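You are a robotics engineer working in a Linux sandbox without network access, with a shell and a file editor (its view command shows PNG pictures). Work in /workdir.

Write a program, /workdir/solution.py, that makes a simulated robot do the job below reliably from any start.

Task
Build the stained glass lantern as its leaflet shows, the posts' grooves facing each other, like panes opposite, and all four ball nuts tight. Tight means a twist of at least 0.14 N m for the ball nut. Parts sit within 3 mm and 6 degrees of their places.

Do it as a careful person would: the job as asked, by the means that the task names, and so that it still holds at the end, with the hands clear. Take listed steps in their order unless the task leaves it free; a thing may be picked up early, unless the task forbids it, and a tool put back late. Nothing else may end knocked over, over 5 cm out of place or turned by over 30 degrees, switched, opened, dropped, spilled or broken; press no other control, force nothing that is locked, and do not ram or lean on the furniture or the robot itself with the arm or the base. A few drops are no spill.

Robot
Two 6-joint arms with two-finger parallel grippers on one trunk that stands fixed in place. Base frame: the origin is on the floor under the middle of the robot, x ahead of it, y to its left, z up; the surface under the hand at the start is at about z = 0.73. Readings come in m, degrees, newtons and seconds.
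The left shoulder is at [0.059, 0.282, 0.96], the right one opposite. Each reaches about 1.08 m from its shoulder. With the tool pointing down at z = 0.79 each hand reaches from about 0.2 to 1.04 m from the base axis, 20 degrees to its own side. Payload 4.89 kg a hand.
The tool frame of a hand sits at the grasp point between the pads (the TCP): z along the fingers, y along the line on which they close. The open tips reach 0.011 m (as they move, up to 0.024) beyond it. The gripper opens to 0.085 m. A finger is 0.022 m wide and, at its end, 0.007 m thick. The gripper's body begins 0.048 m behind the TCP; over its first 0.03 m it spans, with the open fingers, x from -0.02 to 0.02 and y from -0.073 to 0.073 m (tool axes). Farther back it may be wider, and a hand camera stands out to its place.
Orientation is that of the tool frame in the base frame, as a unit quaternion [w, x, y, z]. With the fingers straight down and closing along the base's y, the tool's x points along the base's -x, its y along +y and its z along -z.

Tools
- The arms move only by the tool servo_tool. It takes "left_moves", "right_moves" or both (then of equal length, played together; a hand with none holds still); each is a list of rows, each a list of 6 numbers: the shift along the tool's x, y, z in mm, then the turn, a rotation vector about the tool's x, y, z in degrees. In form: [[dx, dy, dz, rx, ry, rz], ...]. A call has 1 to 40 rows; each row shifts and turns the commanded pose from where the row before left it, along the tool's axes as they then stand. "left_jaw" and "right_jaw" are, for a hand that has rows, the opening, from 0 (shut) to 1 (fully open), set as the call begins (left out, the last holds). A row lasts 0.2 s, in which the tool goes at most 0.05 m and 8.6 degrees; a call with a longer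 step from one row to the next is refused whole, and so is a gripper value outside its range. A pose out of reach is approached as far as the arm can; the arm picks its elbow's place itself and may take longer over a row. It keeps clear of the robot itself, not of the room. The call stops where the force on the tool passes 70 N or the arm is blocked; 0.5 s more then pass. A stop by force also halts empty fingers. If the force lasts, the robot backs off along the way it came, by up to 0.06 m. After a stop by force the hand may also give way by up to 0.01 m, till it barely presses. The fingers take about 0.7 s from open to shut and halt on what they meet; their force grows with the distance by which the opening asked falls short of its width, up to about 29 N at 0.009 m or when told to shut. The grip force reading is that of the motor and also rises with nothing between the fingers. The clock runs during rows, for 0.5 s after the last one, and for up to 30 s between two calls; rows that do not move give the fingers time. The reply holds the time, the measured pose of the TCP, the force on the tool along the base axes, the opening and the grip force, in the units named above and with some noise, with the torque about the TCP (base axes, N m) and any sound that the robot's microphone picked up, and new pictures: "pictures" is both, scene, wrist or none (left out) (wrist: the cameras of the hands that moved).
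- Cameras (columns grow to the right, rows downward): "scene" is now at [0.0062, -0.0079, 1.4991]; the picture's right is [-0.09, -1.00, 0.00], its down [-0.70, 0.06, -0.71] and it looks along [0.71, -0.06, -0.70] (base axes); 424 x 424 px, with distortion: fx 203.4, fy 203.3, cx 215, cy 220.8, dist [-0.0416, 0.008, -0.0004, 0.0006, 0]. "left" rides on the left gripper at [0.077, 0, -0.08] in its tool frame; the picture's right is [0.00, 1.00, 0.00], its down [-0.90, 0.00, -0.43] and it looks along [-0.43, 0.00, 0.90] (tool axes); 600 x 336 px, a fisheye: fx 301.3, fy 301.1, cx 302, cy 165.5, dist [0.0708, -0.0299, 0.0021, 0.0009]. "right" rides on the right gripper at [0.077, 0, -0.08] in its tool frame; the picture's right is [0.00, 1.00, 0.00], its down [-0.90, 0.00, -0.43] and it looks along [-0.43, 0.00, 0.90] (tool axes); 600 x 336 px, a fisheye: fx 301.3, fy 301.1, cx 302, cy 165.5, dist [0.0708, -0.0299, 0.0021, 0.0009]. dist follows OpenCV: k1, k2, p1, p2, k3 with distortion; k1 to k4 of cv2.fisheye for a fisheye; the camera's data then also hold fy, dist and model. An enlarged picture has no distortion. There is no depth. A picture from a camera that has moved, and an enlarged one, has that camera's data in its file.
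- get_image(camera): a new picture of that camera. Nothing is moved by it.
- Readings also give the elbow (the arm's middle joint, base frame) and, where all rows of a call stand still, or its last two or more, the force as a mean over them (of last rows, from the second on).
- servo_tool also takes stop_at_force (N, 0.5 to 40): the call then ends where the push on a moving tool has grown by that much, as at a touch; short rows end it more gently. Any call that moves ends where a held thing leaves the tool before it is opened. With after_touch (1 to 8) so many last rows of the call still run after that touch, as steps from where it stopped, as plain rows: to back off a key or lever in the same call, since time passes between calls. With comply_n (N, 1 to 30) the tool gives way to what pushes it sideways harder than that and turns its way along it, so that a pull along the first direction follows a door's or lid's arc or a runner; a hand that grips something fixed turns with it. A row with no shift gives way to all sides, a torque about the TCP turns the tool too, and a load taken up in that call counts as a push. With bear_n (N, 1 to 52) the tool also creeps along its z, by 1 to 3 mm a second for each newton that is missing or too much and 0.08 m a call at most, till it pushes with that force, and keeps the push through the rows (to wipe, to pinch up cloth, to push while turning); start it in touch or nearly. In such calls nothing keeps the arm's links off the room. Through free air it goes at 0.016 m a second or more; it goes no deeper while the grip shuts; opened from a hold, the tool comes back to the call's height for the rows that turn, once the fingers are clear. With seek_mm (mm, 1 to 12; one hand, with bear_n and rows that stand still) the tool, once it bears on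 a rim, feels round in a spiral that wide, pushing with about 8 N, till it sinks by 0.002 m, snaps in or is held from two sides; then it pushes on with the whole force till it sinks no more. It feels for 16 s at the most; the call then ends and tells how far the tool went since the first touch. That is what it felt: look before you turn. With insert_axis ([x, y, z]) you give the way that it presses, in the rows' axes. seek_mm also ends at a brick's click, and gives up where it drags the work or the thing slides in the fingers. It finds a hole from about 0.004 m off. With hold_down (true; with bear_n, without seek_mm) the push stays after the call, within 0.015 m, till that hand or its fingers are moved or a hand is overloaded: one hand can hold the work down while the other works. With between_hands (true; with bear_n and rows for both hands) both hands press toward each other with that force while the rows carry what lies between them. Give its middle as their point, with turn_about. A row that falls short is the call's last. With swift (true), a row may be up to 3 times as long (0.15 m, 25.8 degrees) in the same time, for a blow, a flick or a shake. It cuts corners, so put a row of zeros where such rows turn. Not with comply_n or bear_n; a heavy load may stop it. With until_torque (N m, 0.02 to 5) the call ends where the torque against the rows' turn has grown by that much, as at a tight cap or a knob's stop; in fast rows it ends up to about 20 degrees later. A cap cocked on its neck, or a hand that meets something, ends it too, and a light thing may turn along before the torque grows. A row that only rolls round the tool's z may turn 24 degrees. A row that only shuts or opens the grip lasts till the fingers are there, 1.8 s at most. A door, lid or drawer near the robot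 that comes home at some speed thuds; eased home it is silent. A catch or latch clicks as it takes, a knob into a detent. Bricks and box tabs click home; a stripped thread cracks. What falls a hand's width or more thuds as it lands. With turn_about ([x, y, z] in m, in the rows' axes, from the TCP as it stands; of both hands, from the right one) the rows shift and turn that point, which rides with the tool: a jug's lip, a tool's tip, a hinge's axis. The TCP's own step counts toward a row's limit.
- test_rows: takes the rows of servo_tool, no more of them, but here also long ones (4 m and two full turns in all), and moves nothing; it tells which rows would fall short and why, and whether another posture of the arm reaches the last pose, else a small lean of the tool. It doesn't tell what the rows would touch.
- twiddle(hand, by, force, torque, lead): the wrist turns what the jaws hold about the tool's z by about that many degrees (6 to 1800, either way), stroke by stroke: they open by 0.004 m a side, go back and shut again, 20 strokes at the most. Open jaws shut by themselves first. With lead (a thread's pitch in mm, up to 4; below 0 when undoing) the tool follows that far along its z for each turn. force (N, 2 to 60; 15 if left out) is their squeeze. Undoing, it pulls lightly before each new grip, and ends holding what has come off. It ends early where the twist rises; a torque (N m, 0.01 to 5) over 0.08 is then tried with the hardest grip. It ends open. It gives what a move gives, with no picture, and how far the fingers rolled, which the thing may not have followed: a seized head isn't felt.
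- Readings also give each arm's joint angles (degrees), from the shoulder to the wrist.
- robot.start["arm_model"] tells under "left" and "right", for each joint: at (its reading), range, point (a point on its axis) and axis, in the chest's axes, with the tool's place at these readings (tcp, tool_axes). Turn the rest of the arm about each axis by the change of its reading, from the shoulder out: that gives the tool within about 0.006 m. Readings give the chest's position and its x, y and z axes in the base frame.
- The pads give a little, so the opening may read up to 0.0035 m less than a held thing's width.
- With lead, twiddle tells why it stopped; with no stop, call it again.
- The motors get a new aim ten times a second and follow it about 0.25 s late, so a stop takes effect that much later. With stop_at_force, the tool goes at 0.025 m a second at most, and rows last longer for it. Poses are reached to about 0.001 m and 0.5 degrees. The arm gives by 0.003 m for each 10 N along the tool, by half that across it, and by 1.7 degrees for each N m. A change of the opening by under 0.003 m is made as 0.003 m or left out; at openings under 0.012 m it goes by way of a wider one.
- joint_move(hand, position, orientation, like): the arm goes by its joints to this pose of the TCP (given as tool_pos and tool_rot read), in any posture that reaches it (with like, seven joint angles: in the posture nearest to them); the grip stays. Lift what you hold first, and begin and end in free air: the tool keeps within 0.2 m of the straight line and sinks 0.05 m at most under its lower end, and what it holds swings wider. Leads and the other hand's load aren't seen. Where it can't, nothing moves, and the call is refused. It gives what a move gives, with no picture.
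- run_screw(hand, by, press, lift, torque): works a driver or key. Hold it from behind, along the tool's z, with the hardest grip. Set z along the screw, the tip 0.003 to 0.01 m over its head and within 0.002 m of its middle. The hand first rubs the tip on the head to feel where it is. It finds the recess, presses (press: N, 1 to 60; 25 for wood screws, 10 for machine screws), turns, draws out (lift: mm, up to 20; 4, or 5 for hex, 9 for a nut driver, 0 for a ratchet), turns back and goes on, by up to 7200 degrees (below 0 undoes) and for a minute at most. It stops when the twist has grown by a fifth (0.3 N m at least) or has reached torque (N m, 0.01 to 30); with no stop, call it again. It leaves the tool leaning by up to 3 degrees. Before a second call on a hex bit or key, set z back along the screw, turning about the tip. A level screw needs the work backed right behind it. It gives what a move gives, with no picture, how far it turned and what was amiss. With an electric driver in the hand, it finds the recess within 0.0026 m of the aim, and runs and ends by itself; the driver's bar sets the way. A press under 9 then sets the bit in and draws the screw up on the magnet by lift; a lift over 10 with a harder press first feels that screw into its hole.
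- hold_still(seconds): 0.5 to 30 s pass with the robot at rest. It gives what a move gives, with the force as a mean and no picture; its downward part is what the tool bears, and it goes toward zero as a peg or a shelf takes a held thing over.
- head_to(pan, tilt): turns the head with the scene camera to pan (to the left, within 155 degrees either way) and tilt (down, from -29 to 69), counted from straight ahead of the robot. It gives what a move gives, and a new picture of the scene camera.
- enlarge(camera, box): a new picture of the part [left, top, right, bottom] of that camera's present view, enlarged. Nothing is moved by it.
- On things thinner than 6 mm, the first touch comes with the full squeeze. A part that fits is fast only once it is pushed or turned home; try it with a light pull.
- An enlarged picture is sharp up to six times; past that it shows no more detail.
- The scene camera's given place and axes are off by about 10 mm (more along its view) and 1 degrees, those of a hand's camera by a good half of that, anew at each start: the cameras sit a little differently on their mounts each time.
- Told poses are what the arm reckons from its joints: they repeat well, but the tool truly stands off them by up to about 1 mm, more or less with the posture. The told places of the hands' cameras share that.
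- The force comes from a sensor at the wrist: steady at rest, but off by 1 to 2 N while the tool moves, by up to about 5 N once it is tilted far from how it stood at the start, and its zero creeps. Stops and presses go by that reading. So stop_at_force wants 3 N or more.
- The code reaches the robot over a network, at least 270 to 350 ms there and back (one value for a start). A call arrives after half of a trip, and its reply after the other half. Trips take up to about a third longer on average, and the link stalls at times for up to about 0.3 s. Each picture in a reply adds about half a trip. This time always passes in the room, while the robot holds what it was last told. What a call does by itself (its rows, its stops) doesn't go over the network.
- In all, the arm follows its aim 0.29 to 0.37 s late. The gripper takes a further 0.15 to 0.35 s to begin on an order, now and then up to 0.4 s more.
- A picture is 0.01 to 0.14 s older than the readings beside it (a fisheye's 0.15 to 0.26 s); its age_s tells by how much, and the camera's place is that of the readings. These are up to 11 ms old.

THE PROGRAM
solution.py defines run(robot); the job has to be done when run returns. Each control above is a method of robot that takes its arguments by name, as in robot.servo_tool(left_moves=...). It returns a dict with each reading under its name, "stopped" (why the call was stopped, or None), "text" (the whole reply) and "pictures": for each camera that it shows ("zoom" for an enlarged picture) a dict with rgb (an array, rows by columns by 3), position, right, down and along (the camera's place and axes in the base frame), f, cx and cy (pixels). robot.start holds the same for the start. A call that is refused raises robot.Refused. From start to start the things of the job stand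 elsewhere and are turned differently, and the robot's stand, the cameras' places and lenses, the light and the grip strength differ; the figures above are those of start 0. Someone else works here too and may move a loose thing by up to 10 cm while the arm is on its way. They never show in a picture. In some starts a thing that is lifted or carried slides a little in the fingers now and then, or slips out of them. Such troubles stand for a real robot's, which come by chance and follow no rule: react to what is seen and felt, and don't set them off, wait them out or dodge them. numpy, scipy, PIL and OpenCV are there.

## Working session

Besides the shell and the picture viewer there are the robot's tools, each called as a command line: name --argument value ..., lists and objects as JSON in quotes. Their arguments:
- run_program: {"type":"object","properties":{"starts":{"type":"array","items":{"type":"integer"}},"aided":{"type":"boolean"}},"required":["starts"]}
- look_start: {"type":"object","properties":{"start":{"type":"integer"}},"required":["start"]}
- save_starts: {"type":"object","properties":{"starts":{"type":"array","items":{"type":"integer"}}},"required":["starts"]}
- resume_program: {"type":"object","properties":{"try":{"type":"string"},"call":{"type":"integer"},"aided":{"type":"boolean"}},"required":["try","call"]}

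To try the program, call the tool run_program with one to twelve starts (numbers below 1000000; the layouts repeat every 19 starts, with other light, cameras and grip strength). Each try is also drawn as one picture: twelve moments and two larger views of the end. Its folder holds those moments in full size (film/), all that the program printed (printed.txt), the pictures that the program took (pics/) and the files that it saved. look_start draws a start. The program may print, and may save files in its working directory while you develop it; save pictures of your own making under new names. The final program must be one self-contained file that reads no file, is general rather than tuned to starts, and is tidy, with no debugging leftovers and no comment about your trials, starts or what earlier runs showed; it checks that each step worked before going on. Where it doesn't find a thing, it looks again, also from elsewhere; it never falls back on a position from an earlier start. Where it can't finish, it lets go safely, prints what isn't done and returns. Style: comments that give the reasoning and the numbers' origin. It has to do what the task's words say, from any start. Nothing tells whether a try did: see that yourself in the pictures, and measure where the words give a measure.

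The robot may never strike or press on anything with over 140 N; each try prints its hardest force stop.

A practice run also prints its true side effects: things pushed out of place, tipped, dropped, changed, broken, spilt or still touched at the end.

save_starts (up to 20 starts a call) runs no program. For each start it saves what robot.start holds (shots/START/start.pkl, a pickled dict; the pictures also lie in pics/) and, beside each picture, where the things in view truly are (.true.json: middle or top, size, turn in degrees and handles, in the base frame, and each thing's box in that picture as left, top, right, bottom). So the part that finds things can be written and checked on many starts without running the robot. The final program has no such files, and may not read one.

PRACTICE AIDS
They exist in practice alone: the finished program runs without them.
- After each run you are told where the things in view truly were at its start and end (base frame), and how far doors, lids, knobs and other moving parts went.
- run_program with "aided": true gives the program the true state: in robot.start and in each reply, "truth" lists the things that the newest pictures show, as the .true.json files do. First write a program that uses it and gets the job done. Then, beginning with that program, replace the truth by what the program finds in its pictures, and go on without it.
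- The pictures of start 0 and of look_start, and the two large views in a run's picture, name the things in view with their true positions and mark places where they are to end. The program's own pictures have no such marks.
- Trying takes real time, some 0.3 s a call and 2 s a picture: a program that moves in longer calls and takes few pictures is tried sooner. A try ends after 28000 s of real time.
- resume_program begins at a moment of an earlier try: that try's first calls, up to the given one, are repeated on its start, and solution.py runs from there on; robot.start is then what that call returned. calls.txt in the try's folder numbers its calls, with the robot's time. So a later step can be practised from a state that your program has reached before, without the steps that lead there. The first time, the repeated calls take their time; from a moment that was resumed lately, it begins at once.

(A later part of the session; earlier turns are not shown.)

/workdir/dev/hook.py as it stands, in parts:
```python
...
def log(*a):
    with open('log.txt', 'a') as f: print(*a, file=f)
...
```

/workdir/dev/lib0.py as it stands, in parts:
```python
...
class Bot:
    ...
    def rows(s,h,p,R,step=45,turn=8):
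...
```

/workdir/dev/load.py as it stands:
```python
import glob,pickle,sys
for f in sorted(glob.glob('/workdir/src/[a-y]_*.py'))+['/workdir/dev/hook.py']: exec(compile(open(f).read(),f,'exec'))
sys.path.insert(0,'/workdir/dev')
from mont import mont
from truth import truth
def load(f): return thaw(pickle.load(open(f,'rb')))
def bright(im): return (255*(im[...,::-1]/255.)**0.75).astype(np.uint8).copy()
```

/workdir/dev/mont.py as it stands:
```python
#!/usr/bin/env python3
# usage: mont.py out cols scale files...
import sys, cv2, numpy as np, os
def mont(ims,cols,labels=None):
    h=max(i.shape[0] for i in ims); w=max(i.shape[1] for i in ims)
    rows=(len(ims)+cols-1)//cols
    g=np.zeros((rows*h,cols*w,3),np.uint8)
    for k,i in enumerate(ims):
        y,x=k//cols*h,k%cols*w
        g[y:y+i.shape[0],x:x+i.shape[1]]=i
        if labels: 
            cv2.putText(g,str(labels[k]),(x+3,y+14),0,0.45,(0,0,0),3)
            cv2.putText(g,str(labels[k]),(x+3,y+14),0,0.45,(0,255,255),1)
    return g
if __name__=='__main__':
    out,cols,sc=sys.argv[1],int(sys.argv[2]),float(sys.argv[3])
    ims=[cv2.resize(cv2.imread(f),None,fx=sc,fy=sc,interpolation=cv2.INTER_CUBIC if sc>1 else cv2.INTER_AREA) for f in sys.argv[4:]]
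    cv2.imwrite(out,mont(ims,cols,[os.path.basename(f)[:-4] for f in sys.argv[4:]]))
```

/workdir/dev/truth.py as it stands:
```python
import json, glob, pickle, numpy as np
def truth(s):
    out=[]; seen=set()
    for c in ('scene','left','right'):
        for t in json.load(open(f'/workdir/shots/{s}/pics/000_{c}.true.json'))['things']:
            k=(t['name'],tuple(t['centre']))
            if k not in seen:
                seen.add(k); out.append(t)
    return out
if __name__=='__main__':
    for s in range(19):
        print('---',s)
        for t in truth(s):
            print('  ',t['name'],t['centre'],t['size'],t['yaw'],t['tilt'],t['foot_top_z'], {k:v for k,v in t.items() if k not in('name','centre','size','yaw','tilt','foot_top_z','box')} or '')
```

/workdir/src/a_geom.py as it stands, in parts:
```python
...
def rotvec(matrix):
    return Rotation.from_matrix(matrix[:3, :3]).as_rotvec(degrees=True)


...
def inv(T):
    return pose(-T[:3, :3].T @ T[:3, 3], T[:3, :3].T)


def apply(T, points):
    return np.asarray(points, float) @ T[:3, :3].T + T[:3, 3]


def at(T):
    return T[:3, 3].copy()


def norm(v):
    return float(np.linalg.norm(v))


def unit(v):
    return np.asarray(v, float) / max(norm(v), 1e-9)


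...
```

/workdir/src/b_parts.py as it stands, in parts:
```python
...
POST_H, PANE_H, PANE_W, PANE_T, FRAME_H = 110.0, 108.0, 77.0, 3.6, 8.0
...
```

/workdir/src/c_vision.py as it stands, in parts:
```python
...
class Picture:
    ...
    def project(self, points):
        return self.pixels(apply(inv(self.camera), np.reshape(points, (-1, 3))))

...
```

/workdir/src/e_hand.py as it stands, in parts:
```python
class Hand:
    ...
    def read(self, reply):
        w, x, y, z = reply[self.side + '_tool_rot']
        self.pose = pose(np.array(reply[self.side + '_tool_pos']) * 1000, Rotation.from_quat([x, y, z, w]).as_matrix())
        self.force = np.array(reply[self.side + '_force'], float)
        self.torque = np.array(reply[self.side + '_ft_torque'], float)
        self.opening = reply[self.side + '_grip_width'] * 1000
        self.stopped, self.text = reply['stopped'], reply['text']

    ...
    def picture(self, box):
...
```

```bash
cd /workdir; grep -n -A60 '##### pane 1' runs/015_start2/log.txt | cut -c1-190 | head -120; ls runs/015_start2/ov | grep -i pane | tr '\n' ' '
```

```text
99:##### pane 1
100-measure pane 1 [641.5   57.83 740.05] yaw 12.68 tilt 1.94 q 0.82 moved [-0.09 -0.17 -0.5 ] 0.6s
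101- follow pane 1 q 0.89 [ 0.07 -0.36  0.16] [0.09 0.06 0.17]
102- close_on #304 pane 1 tool [640.8  60.9 844. ] yaw 12.98 tilt 178.17 held [0.06 0.   0.09] F [-0.3 -0.9 -0.2] T [120. -40.  10.] open 4.4 
103- held pane 1 q 0.84 [ 0.46 -0.02 -0.57] [ 0.08  0.07 -0.41] open 4.4
104- held pane 1 q 0.87 [ 0.5  -0.58 -0.12] [0.25 0.23 0.31] open 4.4
105- lantern q 0.85 [0.66 0.37 1.05] [-0.03 -0.03  0.02]
106- held pane 1 q 0.87 [-0.12 -0.26 -0.03] [0.17 0.03 0.06] open 4.4
107- lantern q 0.85 [ 0.14 -0.22 -0.21] [-0.04  0.01 -0.05]
108- line_up #313 [ -0.25  -0.12 117.2 ] [ 0.23  0.03 -0.15] F [-1.  -0.7 -1.2] T [ 100. -130.   10.] open 4.4 
109- sink #324 to 104.0 [ -0.08  -0.16 103.7 ] [ 0.23  0.03 -0.15] F [-0.2 -0.7 -0.5] T [100. -20.  10.] open 4.4 
110- sink #329 to 5.0 [-0.2  -0.34  5.6 ] [ 0.23  0.03 -0.15] F [ 0.  -1.2 -0.6] T [150.  10.  10.] open 4.4 
111- sink #330 to -4.0 [-0.63 -0.39 -0.1 ] [ 0.35  0.03 -0.15] F [-0.3 -0.2  0.6] T [110. -40.  30.] open 4.4 STOP
112-== state pane 1 call 332
113-##### pane 2
114-measure pane 2 [631.72 104.56 739.52] yaw 12.38 tilt 0.06 q 0.84 moved [-0.32  3.81 -1.33] 0.4s
115- follow pane 2 q 0.84 [-0.58 -0.39  0.12] [ 0.06 -0.04  0.37]
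116- close_on #341 pane 2 tool [630.9 102.8 843.4] yaw 12.52 tilt 179.74 held [ 0.48  0.   -0.01] F [ 0.6 -3.1  0.1] T [-150.  -40.   30.] open 4.4 
117- held pane 2 q 0.81 [ 0.3  -0.25 -0.58] [0.14 0.15 0.34] open 4.4
118- held pane 2 q 0.82 [ 0.28 -0.07  0.59] [ 0.1  -0.05 -0.16] open 4.4
119- lantern q 0.88 [-0.6  -0.39 -0.12] [0.01 0.07 0.27]
120- held pane 2 q 0.81 [-0.17  0.22 -0.9 ] [-0.13  0.04  0.05] open 4.4
121- lantern q 0.87 [-0.16  0.16 -0.21] [ 0.02  0.02 -0.04]
122- line_up #350 [  0.36  -0.48 118.99] [-0.31 -0.2  -0.31] F [ 0.  -0.5 -0.9] T [70.  0.  0.] open 4.4 
123- sink #352 to 104.0 [  0.17   0.12 104.09] [0.04 0.01 0.04] F [-0.6 -0.3 -1.3] T [ 30. -80.  10.] open 4.4 
124- sink #357 to 5.0 [ 0.49 -0.26  4.89] [0.04 0.01 0.04] F [ 0.2 -0.9 -0.9] T [130.  30.  10.] open 4.4 
125- sink #358 to -4.0 [ 0.6  -0.26  0.29] [ 0.04 -0.11  0.04] F [ 0.  -0.8  0.5] T [130. -40.  20.] open 4.4 STOP
126-== state pane 2 call 360
127-##### pane 3
128-measure pane 3 [622.22 144.77 739.15] yaw 12.95 tilt 1.81 q 0.84 moved [-0.52 -2.04 -0.65] 0.4s
129- follow pane 3 q 0.81 [ 0.54  0.14 -0.07] [-0.01  0.01  0.14]
130- close_on #373 pane 3 tool [621.6 147.8 842.8] yaw 12.99 tilt 178.30 held [-0.06  0.    0.  ] F [-0.2 -1.4  0. ] T [ 20. -50. -20.] open 4.4 
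131- held pane 3 q 0.80 [-0.71  0.3  -0.06] [ 0.   -0.02 -0.12] open 4.4
132- held pane 3 q 0.77 [ 0.93 -1.26 -0.26] [ 0.55 -0.09  0.53] open 4.4
133- lantern q 0.89 [-0.11  0.3  -0.06] [ 0.05  0.01 -0.02]
134- held pane 3 q 0.84 [12.83  0.49 -7.32] [-0.37  5.75 -0.48] open 4.4
135- lantern q 0.88 [ 0.28 -0.28 -0.06] [-0.02 -0.07  0.01]
136- line_up #382 [ 13.26   0.2  124.54] [-0.09 -5.76  0.69] F [-0.4 -0.1 -1.2] T [ 10. -40.  10.] open 4.4 
137- sink #387 to 104.0 [  2.15  -0.01 113.23] [-0.05 -0.32 -0.04] F [-1.   6.6  1.5] T [530.  20.   0.] open 4.4 STOP
138- held pane 3 q 0.79 [1.27 0.1  0.31] [-0.07  0.25  0.07] open 4.4
139- sink #400 to 104.0 [  0.42  -0.06 113.23] [-0.07  0.4  -0.03] F [-0.5  2.8  0.6] T [340. 140. -30.] open 4.4 STOP
140- held pane 3 q 0.80 [ 0.26 -0.26 -0.01] [0.15 0.06 0.05] open 4.4
141- sink #413 to 104.0 [ -1.75  -0.62 114.63] [-0.25  0.03  0.16] F [-0.2  1.4  0.6] T [330. -10.  20.] open 4.4 STOP
142- held pane 3 q 0.80 [-0.05  0.17 -0.85] [-0.06  0.26 -0.04] open 4.4
143- sink #422 to 104.0 [  0.62  -0.37 116.38] [ 0.34 -0.11  0.17] F [ 0.7 -1.4  0.2] T [210. 100. -30.] open 4.4 STOP
144- held pane 3 q 0.82 [-0.47 -0.05 -0.01] [ 0.02 -0.25  0.02] open 4.4
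145- sink #433 to 104.0 [ -0.25   1.04 115.68] [ 0.15 -0.34 -0.25] F [ 0.1 -0.5  0.8] T [220.  20. -20.] open 4.4 STOP
146- held pane 3 q 0.80 [0.7  0.04 0.01] [-0.03  0.35 -0.01] open 4.4
147- sink #446 to 104.0 [ -0.69  -1.05 115.14] [-0.24  0.07 -0.29] F [-0.3 -0.5  0.8] T [ 20. -30.   0.] open 4.4 STOP
148- held pane 3 q 0.81 [-0.57 -0.07 -0.03] [ 0.04 -0.22  0.03] open 4.4
149- sink #459 to 104.0 [  1.51  -0.13 116.36] [ 0.19 -0.14 -0.11] F [-0.4 -0.6  0.2] T [-20. -30.   0.] open 4.4 STOP
150- held pane 3 q 0.78 [-0.1  -0.02  0.04] [ 0.01 -0.12 -0.04] open 4.4
151- sink #472 to 104.0 [ -0.4    1.12 116.14] [ 0.2  -0.19 -0.07] F [ 0.6 -0.6  0.4] T [ 90.  80. -10.] open 4.4 STOP
152- held pane 3 q 0.83 [-0.5   0.06 -0.23] [-0.04 -0.28  0.04] open 4.4
153- sink #484 to 104.0 [  0.83  -1.64 116.42] [ 0.16  0.09 -0.1 ] F [ 0.9 -0.4  0. ] T [ 60. 140. -20.] open 4.4 STOP
154- held pane 3 q 0.85 [-0.12  0.08  0.04] [-0.06 -0.05 -0.06] open 4.4
155- sink #497 to 104.0 [  1.18   1.55 116.4 ] [ 0.1   0.14 -0.03] F [ 0.6 -0.3  0.1] T [ 50.  60. -20.] open 4.4 STOP
156- held pane 3 q 0.80 [ 0.79 -0.11  0.25] [0.08 0.42 0.06] open 4.4
157- sink #510 to 104.0 [ -1.66  -0.13 115.24] [ 0.12  0.13 -0.17] F [ 1.  -0.6  0.4] T [ 30. 200. -30.] open 4.4 STOP
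158- held pane 3 q 0.79 [-0.25 -0.09 -0.22] [0.05 0.19 0.01] open 4.4
159- sink #523 to 104.0 [  1.84  -0.32 116.28] [ 0.24 -0.14 -0.19] F [ 0.3 -0.7  1.2] T [120.  50. -10.] open 4.4 STOP
053_pane1.jpg 054_pane1.jpg 055_pane2.jpg 056_pane2.jpg 057_pane3.jpg 058_pane3.jpg 059_pane4.jpg 060_pane4.jpg 061_pane1.jpg 062_pane1.jpg 063_f_pane1.jpg 064_h_pane1.jpg 065_h_pane1.jpg 067_h_pane1.jpg 069_pane2.jpg 070_pane2.jpg 071_f_pane2.jpg 072_h_pane2.jpg 073_h_pane2.jpg 075_h_pane2.jpg 077_pane3.jpg 078_pane3.jpg 079_f_pane3.jpg 080_h_pane3.jpg 081_h_pane3.jpg 083_h_pane3.jpg 085_h_pane3.jpg 086_h_pane3.jpg 087_h_pane3.jpg 088_h_pane3.jpg 089_h_pane3.jpg 090_h_pane3.jpg 091_h_pane3.jpg 092_h_pane3.jpg 093_h_pane3.jpg 094_h_pane3.jpg 095_h_pane3.jpg 096_h_pane3.jpg 097_h_pane3.jpg 098_h_pane3.jpg 099_h_pane3.jpg 100_h_pane3.jpg 101_h_pane3.jpg 102_h_pane3.jpg 103_h_pane3.jpg 
```

```bash
cd /workdir; python3 dev/mont.py view/a.png 3 0.75 runs/015_start2/ov/{079_f_pane3,080_h_pane3,081_h_pane3,082_lantern,083_h_pane3,084_lantern}.jpg; python3 -c "
import cv2; print(cv2.imread('/workdir/view/a.png').shape)"; cat runs/015_start2/printed.txt | head; ls runs/015_start2 runs/015_start2/film
```

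```text
(900, 1350, 3)
pane 3: the pane 3 does not go in
the pane 3 does not go in
runs/015_start2:
calls.txt
data
film
film.png
log.txt
ov
pics
printed.txt
solution.py
state

runs/015_start2/film:
00_0s.png
01_46s.png
02_87s.png
03_138s.png
04_200s.png
05_284s.png
06_399s.png
07_560s.png
08_769s.png
09_899s.png
10_1054s.png
11_1192s.png
```

View /workdir/view/a.png

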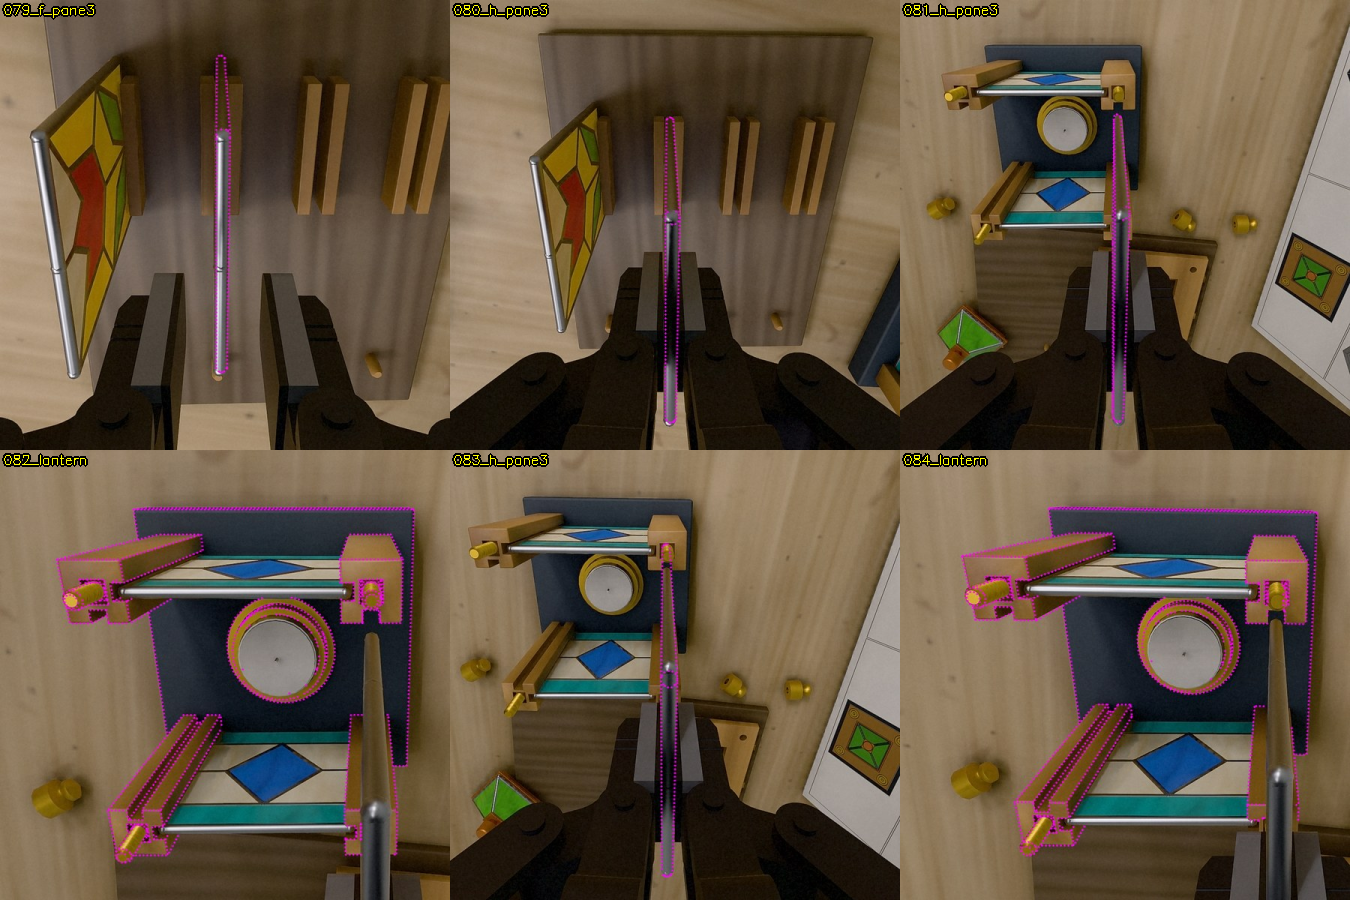

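```bash
cd /workdir; python3 - <<'E'
import re,glob,numpy as np
for f in sorted(glob.glob('runs/*/log.txt')):
    for l in open(f):
        if l.startswith(' held') and 'pane' not in l:
            m=re.findall(r'\[([^\]]*)\]',l)
            a=np.array(m[0].split(),float); r=np.array(m[1].split(),float)
            if np.abs(a).max()>2 or np.abs(r).max()>2.5: print(f[5:16],l.strip()[:110])
E
cat > dev/p1.py <<'E'
exec(open('/workdir/dev/load.py').read())
ims=[];labs=[]
for s in (0,1,2):
    for f in sorted(glob.glob(f'/workdir/runs/015_start{s}/data/*_h_pane*.pkl'))[:13]:
        part,pic=load(f)
        cam=at(pic.hand.mount)
        # strip: angle along rows, tool-y across, at the pane's nominal distance
        ang=np.radians(np.arange(6,62,0.07)); ys=np.arange(-5,5.01,0.25)
        d=np.minimum((cam[0]-36.7)/np.sin(ang),1e9); d=np.where(ang>np.arctan2(cam[0]-36.7,-2.4-cam[2]),(-2.4-cam[2])/np.cos(ang),d); d=np.minimum(d,200)
        P=np.stack([np.broadcast_to((cam[0]-d*np.sin(ang))[:,None],(len(ang),len(ys))),np.broadcast_to(ys,(len(ang),len(ys))),np.broadcast_to((cam[2]+d*np.cos(ang))[:,None],(len(ang),len(ys)))],-1)
        uv=pic.project(apply(pic.tool,P.reshape(-1,3))).reshape(len(ang),len(ys),2).astype(np.float32)
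        ims.append(cv2.remap(bright(pic.rgb),uv[...,0],uv[...,1],cv2.INTER_CUBIC)); labs.append(f'{s}.{part.name[-1]}')
cv2.imwrite('/workdir/view/a.png',mont(ims,len(ims),labs)); print(len(ims))
E
python3 dev/p1.py
```

```text
015_start2/ held post 1 q 0.94 [0.45 0.17 2.08] [-0.09  0.1  -0.06] open 20.0
28
```

View /workdir/view/a.png

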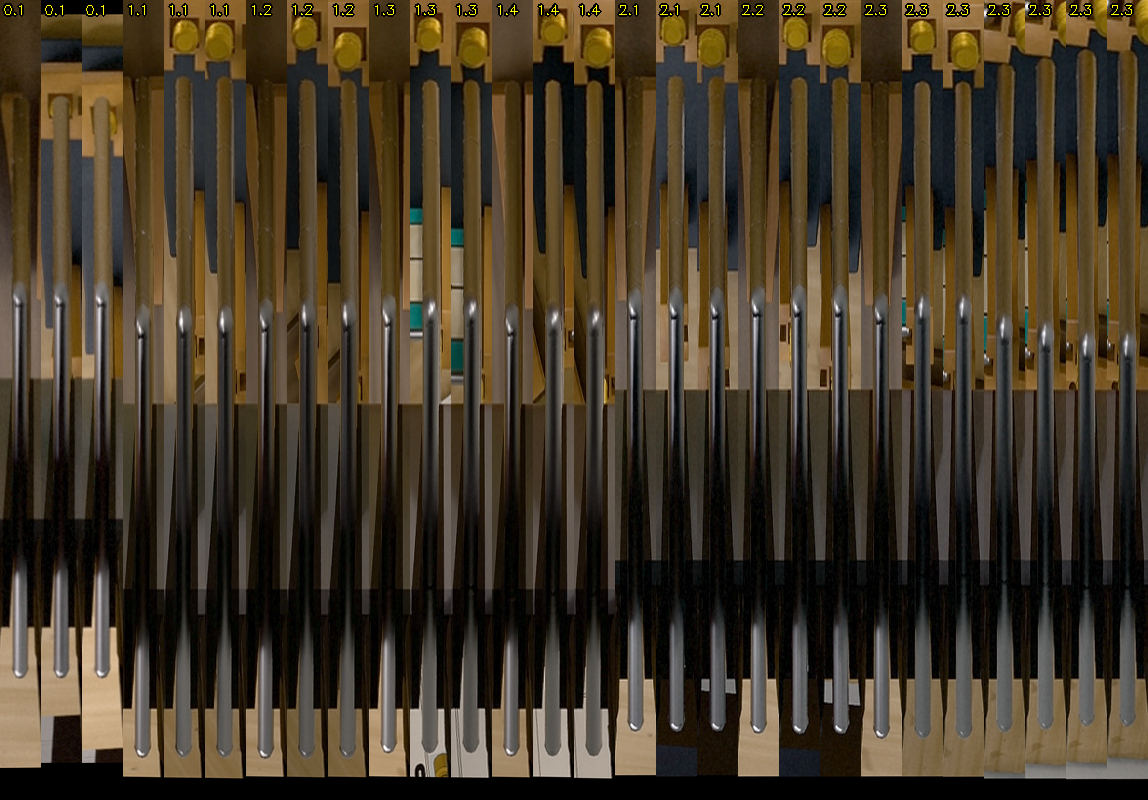

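```bash
cd /workdir; cat > dev/p2.py <<'E'
exec(open('/workdir/dev/load.py').read())
def lead_marks(held, picture):
    r, step = PANE_T / 2, 0.2
    corners = apply(held, [(s * (PANE_W / 2 - r), 0, z) for s in (-1, 1) for z in (r, PANE_H - r)])
    foot, near, far = (max(corners, key=lambda c: c @ way) for way in (X + Z, X - Z, -X - Z))
    t, v = np.arange(-16, 16.1, step), np.arange(-4, 4.1, step)
    out=[]
    for corner, sign in ((foot, 1), (near, 1), (far, -1)):
        way = sign * unit(np.cross(Y, corner - at(picture.hand.mount)))
        uv = picture.project(apply(picture.tool, (corner + t[:, None, None] * way + v[:, None] * Y).reshape(-1, 3)))
        patch = cv2.remap(picture.logs, *uv.T.reshape(2, len(t), len(v)).astype(np.float32), cv2.INTER_LINEAR, borderMode=cv2.BORDER_REPLICATE)
        along, across = np.gradient(patch, step, axis=(0, 1))
        if corner is near:
            score = cv2.blur(-along[..., 2], (9, 5))[:, 17:24].max(1, keepdims=True); j=20
            i=score.argmax(); q=score.max()
        else:
            def strength(g):
                g = np.linalg.norm(g, axis=2); return g / (g + 0.15)
            k = 30; score = 0
            def kern(pts):
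                K = np.zeros((2*k+1, 2*k+1), np.float32)
                for a,b in pts: K[k+int(round(a/step)), k+int(round(b/step))] += 1/len(pts)
                return K
            score = cv2.filter2D(strength(across), -1, kern([(-a, s*r) for a in np.arange(0,6,step) for s in (-1,1)]) - kern([(a, s*r) for a in np.arange(1.6,4,step) for s in (-1,1)]))
            for a in np.radians([-50,-25,0,25,50]):
                score = score + cv2.filter2D(strength(along*np.cos(a)+across*np.sin(a)), -1, kern([(r*np.cos(a), r*np.sin(a))]))/5
            score[:, :14] = score[:, -14:] = -1
            i, j = np.unravel_index(score.argmax(), score.shape); q=score.max()
        out.append((t[i], v[j], q))
    return np.array(out)
for s in (0,1,2):
    for f in sorted(glob.glob(f'/workdir/runs/015_start{s}/data/*_h_pane*.pkl'))[:13]:
        part,pic=load(f)
        G=min((inv(g.pose) for g in part.kind.grasps), key=lambda T: norm(rotvec(T@inv(part.taken))))
        print(s,part.name,lead_marks(G,pic).ravel())
E
python3 dev/p2.py
```

```text
0 pane 1 [ 1.4  -0.4   1.13  2.4   0.    0.61 -0.4   0.2   1.6 ]
0 pane 1 [ 1.6  -1.    1.37  2.2   0.    0.36 -0.2  -0.2   1.62]
0 pane 1 [ 0.4  -0.4   1.19  2.4   0.    0.42 -0.2  -0.2   1.61]
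1 pane 1 [ 0.6  -0.4   1.09  1.2   0.    0.52  0.4   0.    1.6 ]
1 pane 1 [13.4   0.4   1.34  0.8   0.    0.86  0.6   0.    1.32]
1 pane 1 [13.   -0.2   1.31  0.8   0.    0.87  0.4   0.2   1.29]
1 pane 2 [-0.2   0.    1.05  1.6   0.    0.61  0.8   0.    1.57]
1 pane 2 [0.2  0.   1.36 1.2  0.   0.8  1.   0.   1.31]
1 pane 2 [11.4   1.2   1.36  1.4   0.    0.86  0.4   0.    1.26]
1 pane 3 [-0.    0.    1.03  2.    0.    0.71 -0.2   0.    1.63]
1 pane 3 [-0.    0.    1.31  1.6   0.    1.16 -0.2  -0.2   1.3 ]
1 pane 3 [12.6   0.6   1.37  1.6   0.    1.14 -0.2   0.    1.65]
1 pane 4 [-0.4  -0.2   1.21  1.2   0.    0.63  0.4   0.    1.63]
1 pane 4 [-0.   -0.6   1.51  0.6   0.    1.09  0.4  -0.2   1.7 ]
1 pane 4 [12.2  -1.    1.35  0.6   0.    1.07  0.4  -0.2   1.73]
2 pane 1 [ 0.8  -0.2   1.09  1.2   0.    0.57  0.4   0.    1.63]
2 pane 1 [ 1.2  -0.2   1.33  1.6   0.    0.49  0.4   0.2   1.53]
2 pane 1 [12.8   0.    1.18  1.6   0.    0.5   0.4   0.2   1.54]
2 pane 2 [0.8  0.2  1.12 1.8  0.   0.66 0.4  0.4  1.59]
2 pane 2 [0.8  0.2  1.38 1.8  0.   0.58 0.6  0.   1.58]
2 pane 2 [12.8  -0.2   1.27  1.8   0.    0.55  0.8   0.2   1.5 ]
2 pane 3 [-0.2   0.    1.03  1.    0.    0.69  1.6   0.    1.58]
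2 pane 3 [-0.2  -0.4   1.35  0.6   0.    0.88  1.4   0.2   1.31]
2 pane 3 [11.6  -0.8   1.29  0.8   0.    0.91  1.4   0.    1.23]
2 pane 3 [ 4.    0.8   1.29 -1.4   0.    0.86  0.4  -0.4   1.06]
2 pane 3 [ 5.4   0.8   1.17 -2.    0.    0.87  6.2   0.4   1.09]
2 pane 3 [ 7.4   0.2   1.23 -3.2   0.    0.87 -0.6  -0.2   1.12]
2 pane 3 [ 6.8   0.4   1.24 -3.2   0.    0.86 -0.8   0.2   1.12]
```

```bash
cd /workdir; cat > dev/p2.py <<'E'
exec(open('/workdir/dev/load.py').read())
def lead_end(patch, step):
    """Where, in a patch with the lead running down its rows, the lead ends: (row, column, score)."""
    r = PANE_T / 2
    along, across = np.gradient(patch, step, axis=(0, 1))

    def edges(slope, places):
        strength = np.linalg.norm(slope, axis=2)
        kernel = np.zeros((2 * int(12 / step) + 1, 2 * int(r / step + 1) + 1), np.float32)
        kernel[tuple((np.round(np.array(places) / step).astype(int) + np.array(kernel.shape) // 2).T)] = 1
        return cv2.filter2D(strength / (strength + 0.15), -1, kernel / kernel.sum())
    inside, outside = np.arange(-12, 0, step), np.arange(r, 2 * r, step)
    score = (edges(across, [(a, b) for a in inside for b in (-r, r)]) - edges(across, [(a, b) for a in outside for b in (-r, r)])
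             - 2 * edges(along, [(a, 0) for a in inside])
             + np.mean([edges(along * c + across * s, [(r * c, r * s)]) for c, s in ((0.6, -0.8), (0.9, -0.4), (1, 0), (0.9, 0.4), (0.6, 0.8))], axis=0))
    return score
def lead_marks(held, picture):
    r, step = PANE_T / 2, 0.2
    corners = apply(held, [(s * (PANE_W / 2 - r), 0, z) for s in (-1, 1) for z in (r, PANE_H - r)])
    foot, near, far = (max(corners, key=lambda c: c @ way) for way in (X + Z, X - Z, -X - Z))
    t, v = np.arange(-24, 16.1, step), np.arange(-4, 4.1, step)
    out=[]; rows=[]
    for corner, sign in ((foot, 1), (near, 1), (far, -1)):
        way = sign * unit(np.cross(Y, corner - at(picture.hand.mount)))
        uv = picture.project(apply(picture.tool, (corner + t[:, None, None] * way + v[:, None] * Y).reshape(-1, 3)))
        patch = cv2.remap(picture.logs, *uv.T.reshape(2, len(t), len(v)).astype(np.float32), cv2.INTER_LINEAR, borderMode=cv2.BORDER_REPLICATE)
        score = cv2.blur(-np.gradient(patch[..., 2], step, axis=0), (9, 5)) if corner is near else lead_end(patch, step)
        score = score[60:, 13:-13]
        i, j = np.unravel_index(score.argmax(), score.shape); q=score.max()
        s2=score.max(1); s2[max(i-12,0):i+12]=-9
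        out.append((t[60+i], v[13+j], q, s2.max())); rows.append((way[0], way[2], way@np.cross(Y,corner-18*Z)*np.pi/180))
    out=np.array(out); J=np.array(rows)
    m=out[:,0]-[0.3,1.4,0.4]
    x=np.linalg.solve(J.T@J/0.3**2+np.diag([1,1,1.0]),J.T@m/0.3**2)
    return out,x
for s in (0,1,2):
    for f in sorted(glob.glob(f'/workdir/runs/015_start{s}/data/*_h_pane*.pkl'))[:13]:
        part,pic=load(f)
        G=min((inv(g.pose) for g in part.kind.grasps), key=lambda T: norm(rotvec(T@inv(part.taken))))
        o,x=lead_marks(G,pic); print(s,part.name,o.ravel(),x)
E
python3 dev/p2.py
```

```text
0 pane 1 [ 1.6  -0.4   0.49  0.07  2.4  -0.4   0.61  0.26 -0.4   0.2   1.25  0.61] [1.04 0.2  0.15]
0 pane 1 [ 1.4  -1.    1.    0.3   0.8  -1.2   0.41  0.09 -0.2  -0.2   1.12  0.66] [-0.17  0.42  0.91]
0 pane 1 [ 0.6  -0.2   0.78  0.59  2.4  -0.8   0.42  0.37 -0.2  -0.2   1.16  0.62] [ 0.65  0.37 -0.33]
1 pane 1 [ 0.6  -0.4   0.63  0.17  1.2  -0.2   0.52  0.39  0.6   0.    1.43  0.59] [ 0.08 -0.32  0.2 ]
1 pane 1 [ 0.6  -0.8   0.88  0.56  0.8  -0.4   0.86  0.23  0.6  -0.2   1.16  0.57] [-0.21 -0.26  0.42]
1 pane 1 [ 0.8   0.4   0.68  0.55  0.8  -0.4   0.87  0.18  0.4   0.    1.13  0.44] [-0.2  -0.11  0.54]
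1 pane 2 [-0.    0.    0.55  0.22  1.4  -0.8   0.61  0.3   1.   -0.4   1.36  0.5 ] [ 0.1  -0.57 -0.23]
1 pane 2 [ 0.2   0.    1.04  0.34  1.2  -0.8   0.81  0.18  0.8  -0.2   1.12  0.31] [-0.03 -0.39 -0.  ]
1 pane 2 [ 0.2  -1.    0.68  0.51  1.4  -0.8   0.86  0.21  0.8  -0.2   1.09  0.51] [ 0.12 -0.42 -0.11]
1 pane 3 [-0.2   0.    0.54  0.34  2.    0.6   0.71  0.25 -0.    0.    1.39  0.52] [ 0.03  0.57 -0.47]
1 pane 3 [-0.    0.    0.97  0.39  1.6   0.4   1.16  0.78 -0.2  -0.4   1.08  0.57] [-0.24  0.78 -0.13]
1 pane 3 [-0.2  -1.4   0.7   0.59  1.6   0.4   1.14  0.65 -0.2   0.    1.4   0.55] [-0.34  0.86 -0.21]
1 pane 4 [-0.2   0.    0.78  0.49  1.2   0.6   0.63  0.2   0.6  -0.4   1.37  0.62] [-0.3  -0.   -0.14]
1 pane 4 [-0.   -0.6   1.12  0.46  0.6   0.4   1.09  0.07  0.4  -0.4   1.43  0.48] [-0.73  0.23  0.31]
1 pane 4 [-0.4  -1.2   0.87  0.75  0.6   0.4   1.07  0.07  0.4  -0.4   1.46  0.52] [-0.92  0.39  0.14]
2 pane 1 [ 0.8  -0.2   0.49  0.27  1.2  -1.    0.61  0.41  0.4   0.    1.26  0.46] [ 0.09 -0.17  0.32]
2 pane 1 [ 1.2  -0.2   0.96  0.39  1.6  -0.8   0.49  0.47  0.4   0.2   1.09  0.67] [ 0.57 -0.4   0.28]
2 pane 1 [ 3.2   0.6   0.56  0.53  1.6  -0.2   0.5   0.43  0.4  -0.2   1.05  0.39] [ 1.52 -1.2   1.14]
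2 pane 2 [ 0.4  -0.6   0.51  0.3   1.8   0.6   0.66  0.49  0.4   0.4   1.22  0.54] [ 0.34 -0.11 -0.18]
2 pane 2 [0.8  0.2  0.84 0.41 1.8  0.6  0.58 0.36 0.8  0.   1.17 0.73] [ 0.69 -0.74 -0.07]
2 pane 2 [1.   0.6  0.59 0.46 1.8  0.6  0.55 0.35 0.8  0.4  1.04 0.34] [ 0.79 -0.82  0.02]
2 pane 3 [-0.2   0.6   0.53  0.31  1.    0.6   0.69  0.36  1.4   0.2   1.26  0.46] [-0.13 -0.9  -0.17]
2 pane 3 [-0.2   0.    0.98  0.31  0.6  -0.2   0.88  0.12  1.4   0.4   0.97  0.22] [-0.42 -0.83  0.05]
2 pane 3 [ 2.4  -0.8   0.61  0.57  0.8   0.    0.91  0.17  1.4   0.2   0.96  0.25] [ 0.96 -1.91  1.06]
2 pane 3 [ 4.    0.8   0.88  0.4  -1.4  -0.2   0.86  0.12  0.4  -0.4   0.79  0.41] [-0.31 -0.99  3.12]
2 pane 3 [ 5.4   0.8   0.85  0.43 -2.    0.    0.87  0.1  -0.    0.    0.78  0.64] [-0.25 -0.97  4.12]
2 pane 3 [ 7.4  -0.4   0.78  0.52 -3.2   0.    0.87  0.08 -0.6  -0.2   0.91  0.62] [-0.42 -0.86  5.74]
2 pane 3 [ 7.    0.2   0.79  0.41 -3.2   0.    0.86  0.09 -0.6   0.    0.82  0.66] [-0.61 -0.7   5.57]
```

```bash
cd /workdir; grep -A40 '##### frame' runs/015_start1/log.txt | cut -c1-520; tail -12 runs/015_start1/calls.txt | cut -c1-200
```

```text
##### frame
measure frame [ 733.6  -206.83  752.4 ] yaw -0.02 tilt 0.36 q 0.86 moved [ 1.6  -0.83 -2.6 ] 0.7s
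 follow frame q 0.95 [-0.35 -0.02  0.04] [-0.02 -0.19 -0.  ]
 close_on #482 frame tool [ 778.4 -206.5  776.6] yaw -90.08 tilt 179.43 held [ 0.2   0.   -0.18] F [ 0.1  1.1 -0.3] T [-140.  -10.  -10.] open 28.1 
 held frame q 0.92 [-0.17  0.2  -0.29] [-0.17 -0.39 -0.06] open 28.1
 held frame q 0.92 [ 0.15  0.05 -0.02] [0.09 0.27 0.11] open 28.1
 lantern q 0.85 [-0.15 -0.02  0.33] [-0.15  0.12  0.26]
 held frame q 0.91 [ 0.   -0.02 -0.01] [0.01 0.03 0.01] open 28.1
 lantern q 0.87 [ 0.22 -0.1   0.38] [-0.07  0.01  0.06]
 line_up #491 [ 0.28  0.16 25.21] [ 0.25  0.08 -0.08] F [ 0.4  1.2 -0.6] T [-160.   30.  -20.] open 28.1 
 sink #493 to 12.0 [ 0.05  0.2  10.91] [ 0.25  0.08 -0.08] F [ 0.2  0.7 -0.5] T [-80.  10. -20.] open 28.1 
 sink #494 to 5.0 [-0.15 -0.97  5.18] [-0.13 -0.09 -0.08] F [ 0.5  1.2 -1. ] T [-160.   50.  -10.] open 28.1 
 sink #495 to -4.0 [-0.15 -0.95 -0.42] [-0.13 -0.09 -0.08] F [0.6 0.9 0.2] T [-90.  50. -10.] open 28.1 STOP
== state frame call 497
##### nut 1
measure nut 1 [ 674.08 -356.23  740.53] yaw -15.14 tilt 88.87 q 0.74 moved [2.08 7.77 5.53] 0.3s
 follow nut 1 q 0.78 [-0.23  0.48 -0.21] [ 0.17 -0.05  0.31]
 close_on #506 nut 1 tool [ 676.3 -362.   761.1] yaw -102.96 tilt 161.36 held [-0.4   0.    0.31] F [0.3 1.1 1.7] T [-80.  20.  30.] open 19.6 
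 held nut 1 q 0.51 [-0.95  1.39  1.13] [-0.03 -0.07  0.12] open 19.6
 held nut 1 q 0.35 [ 0.48 -0.03 -1.22] [-0.02 -0.16  0.09] open 19.6
 lower_onto_table #514 [382.02 -39.05 731.65] yaw -0.04 tilt 0.00 tilt 32 tool [394.92 -25.06 754.92] yaw -129.70 tilt 112.10
measure nut 1 [386.9  -34.75 731.57] yaw -4.70 tilt 2.26 q 0.90 moved [ 4.88  4.3  -0.08] 0.3s
 follow nut 1 q 0.95 [-0.08  0.31 -0.02] [-0.34 -0.09 -0.03]
 close_on #523 nut 1 tool [386.  -35.1 756.9] yaw 145.43 tilt 177.57 held [ 0.22  0.   -0.37] F [0.  1.2 0.6] T [-150.   60.  -30.] open 19.3 
 held nut 1 q 0.61 [-0.58  0.06  0.75] [ 0.17 -0.94 -0.01] open 19.3
 held nut 1 q 0.52 [ 0.66  0.28 -0.49] [-0.15  0.68  0.  ] open 19.3
 lantern q 0.88 [ 0.16 -0.31 -0.94] [0.35 0.08 0.01]
 held nut 1 q 0.53 [ 0.07  0.03 -0.08] [-0.   -0.06 -0.01] open 19.3
 lantern q 0.88 [ 0.21  0.41 -0.11] [ 0.13  0.01 -0.03]
 line_up #532 [-0.58 -0.13 17.08] [-0.26  0.14  0.14] F [ 0.   0.6 -0.1] T [-60.  20. -20.] open 19.3 
 sink #543 to 4.0 [-0.28 -0.01 11.68] [-0.26  0.14  0.14] F [0.7 0.4 0.9] T [-20. 100. -20.] open 19.3 STOP
 held nut 1 q 0.56 [ 0.16  0.03 -0.13] [-0.02  0.17  0.  ] open 19.3
 sink #556 to 4.0 [-1.37  0.48  7.5 ] [-0.16  0.28  0.13] F [0.5 1.7 0.6] T [-50.  60. -20.] open 19.3 STOP
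time: 1243.1 4.103477255741893 F [ 0.8  0.6 -0.1] T [-40. 140. -40.] open 28.8 
time: 1304.2 2.4041244390819294 F [ 0.1  0.7 -0.1] T [-60.  30. -40.] open 28.8 
time: 1340.7 1.4917257926256937 F [0.3 0.6 0.3] T [-60.  70. -40.] open 28.8 the twist at the wrist rose to the torque asked for
time: 1353.1 1.4918964396746865 F [0.4 1.3 0.4] T [-160.   70.  -40.] open 29.2 the twist at the wrist rose to the torque asked for
== state nut 1 call 566
555 1176.3 s servo_tool
556 1180.0 s servo_tool
557 1243.1 s twiddle
558 1243.4 s enlarge
559 1304.2 s twiddle
560 1304.5 s enlarge
561 1340.7 s twiddle
562 1341.0 s enlarge
563 1353.1 s twiddle
564 1353.4 s enlarge
565 1355.5 s servo_tool
566 1358.1 s servo_tool
```

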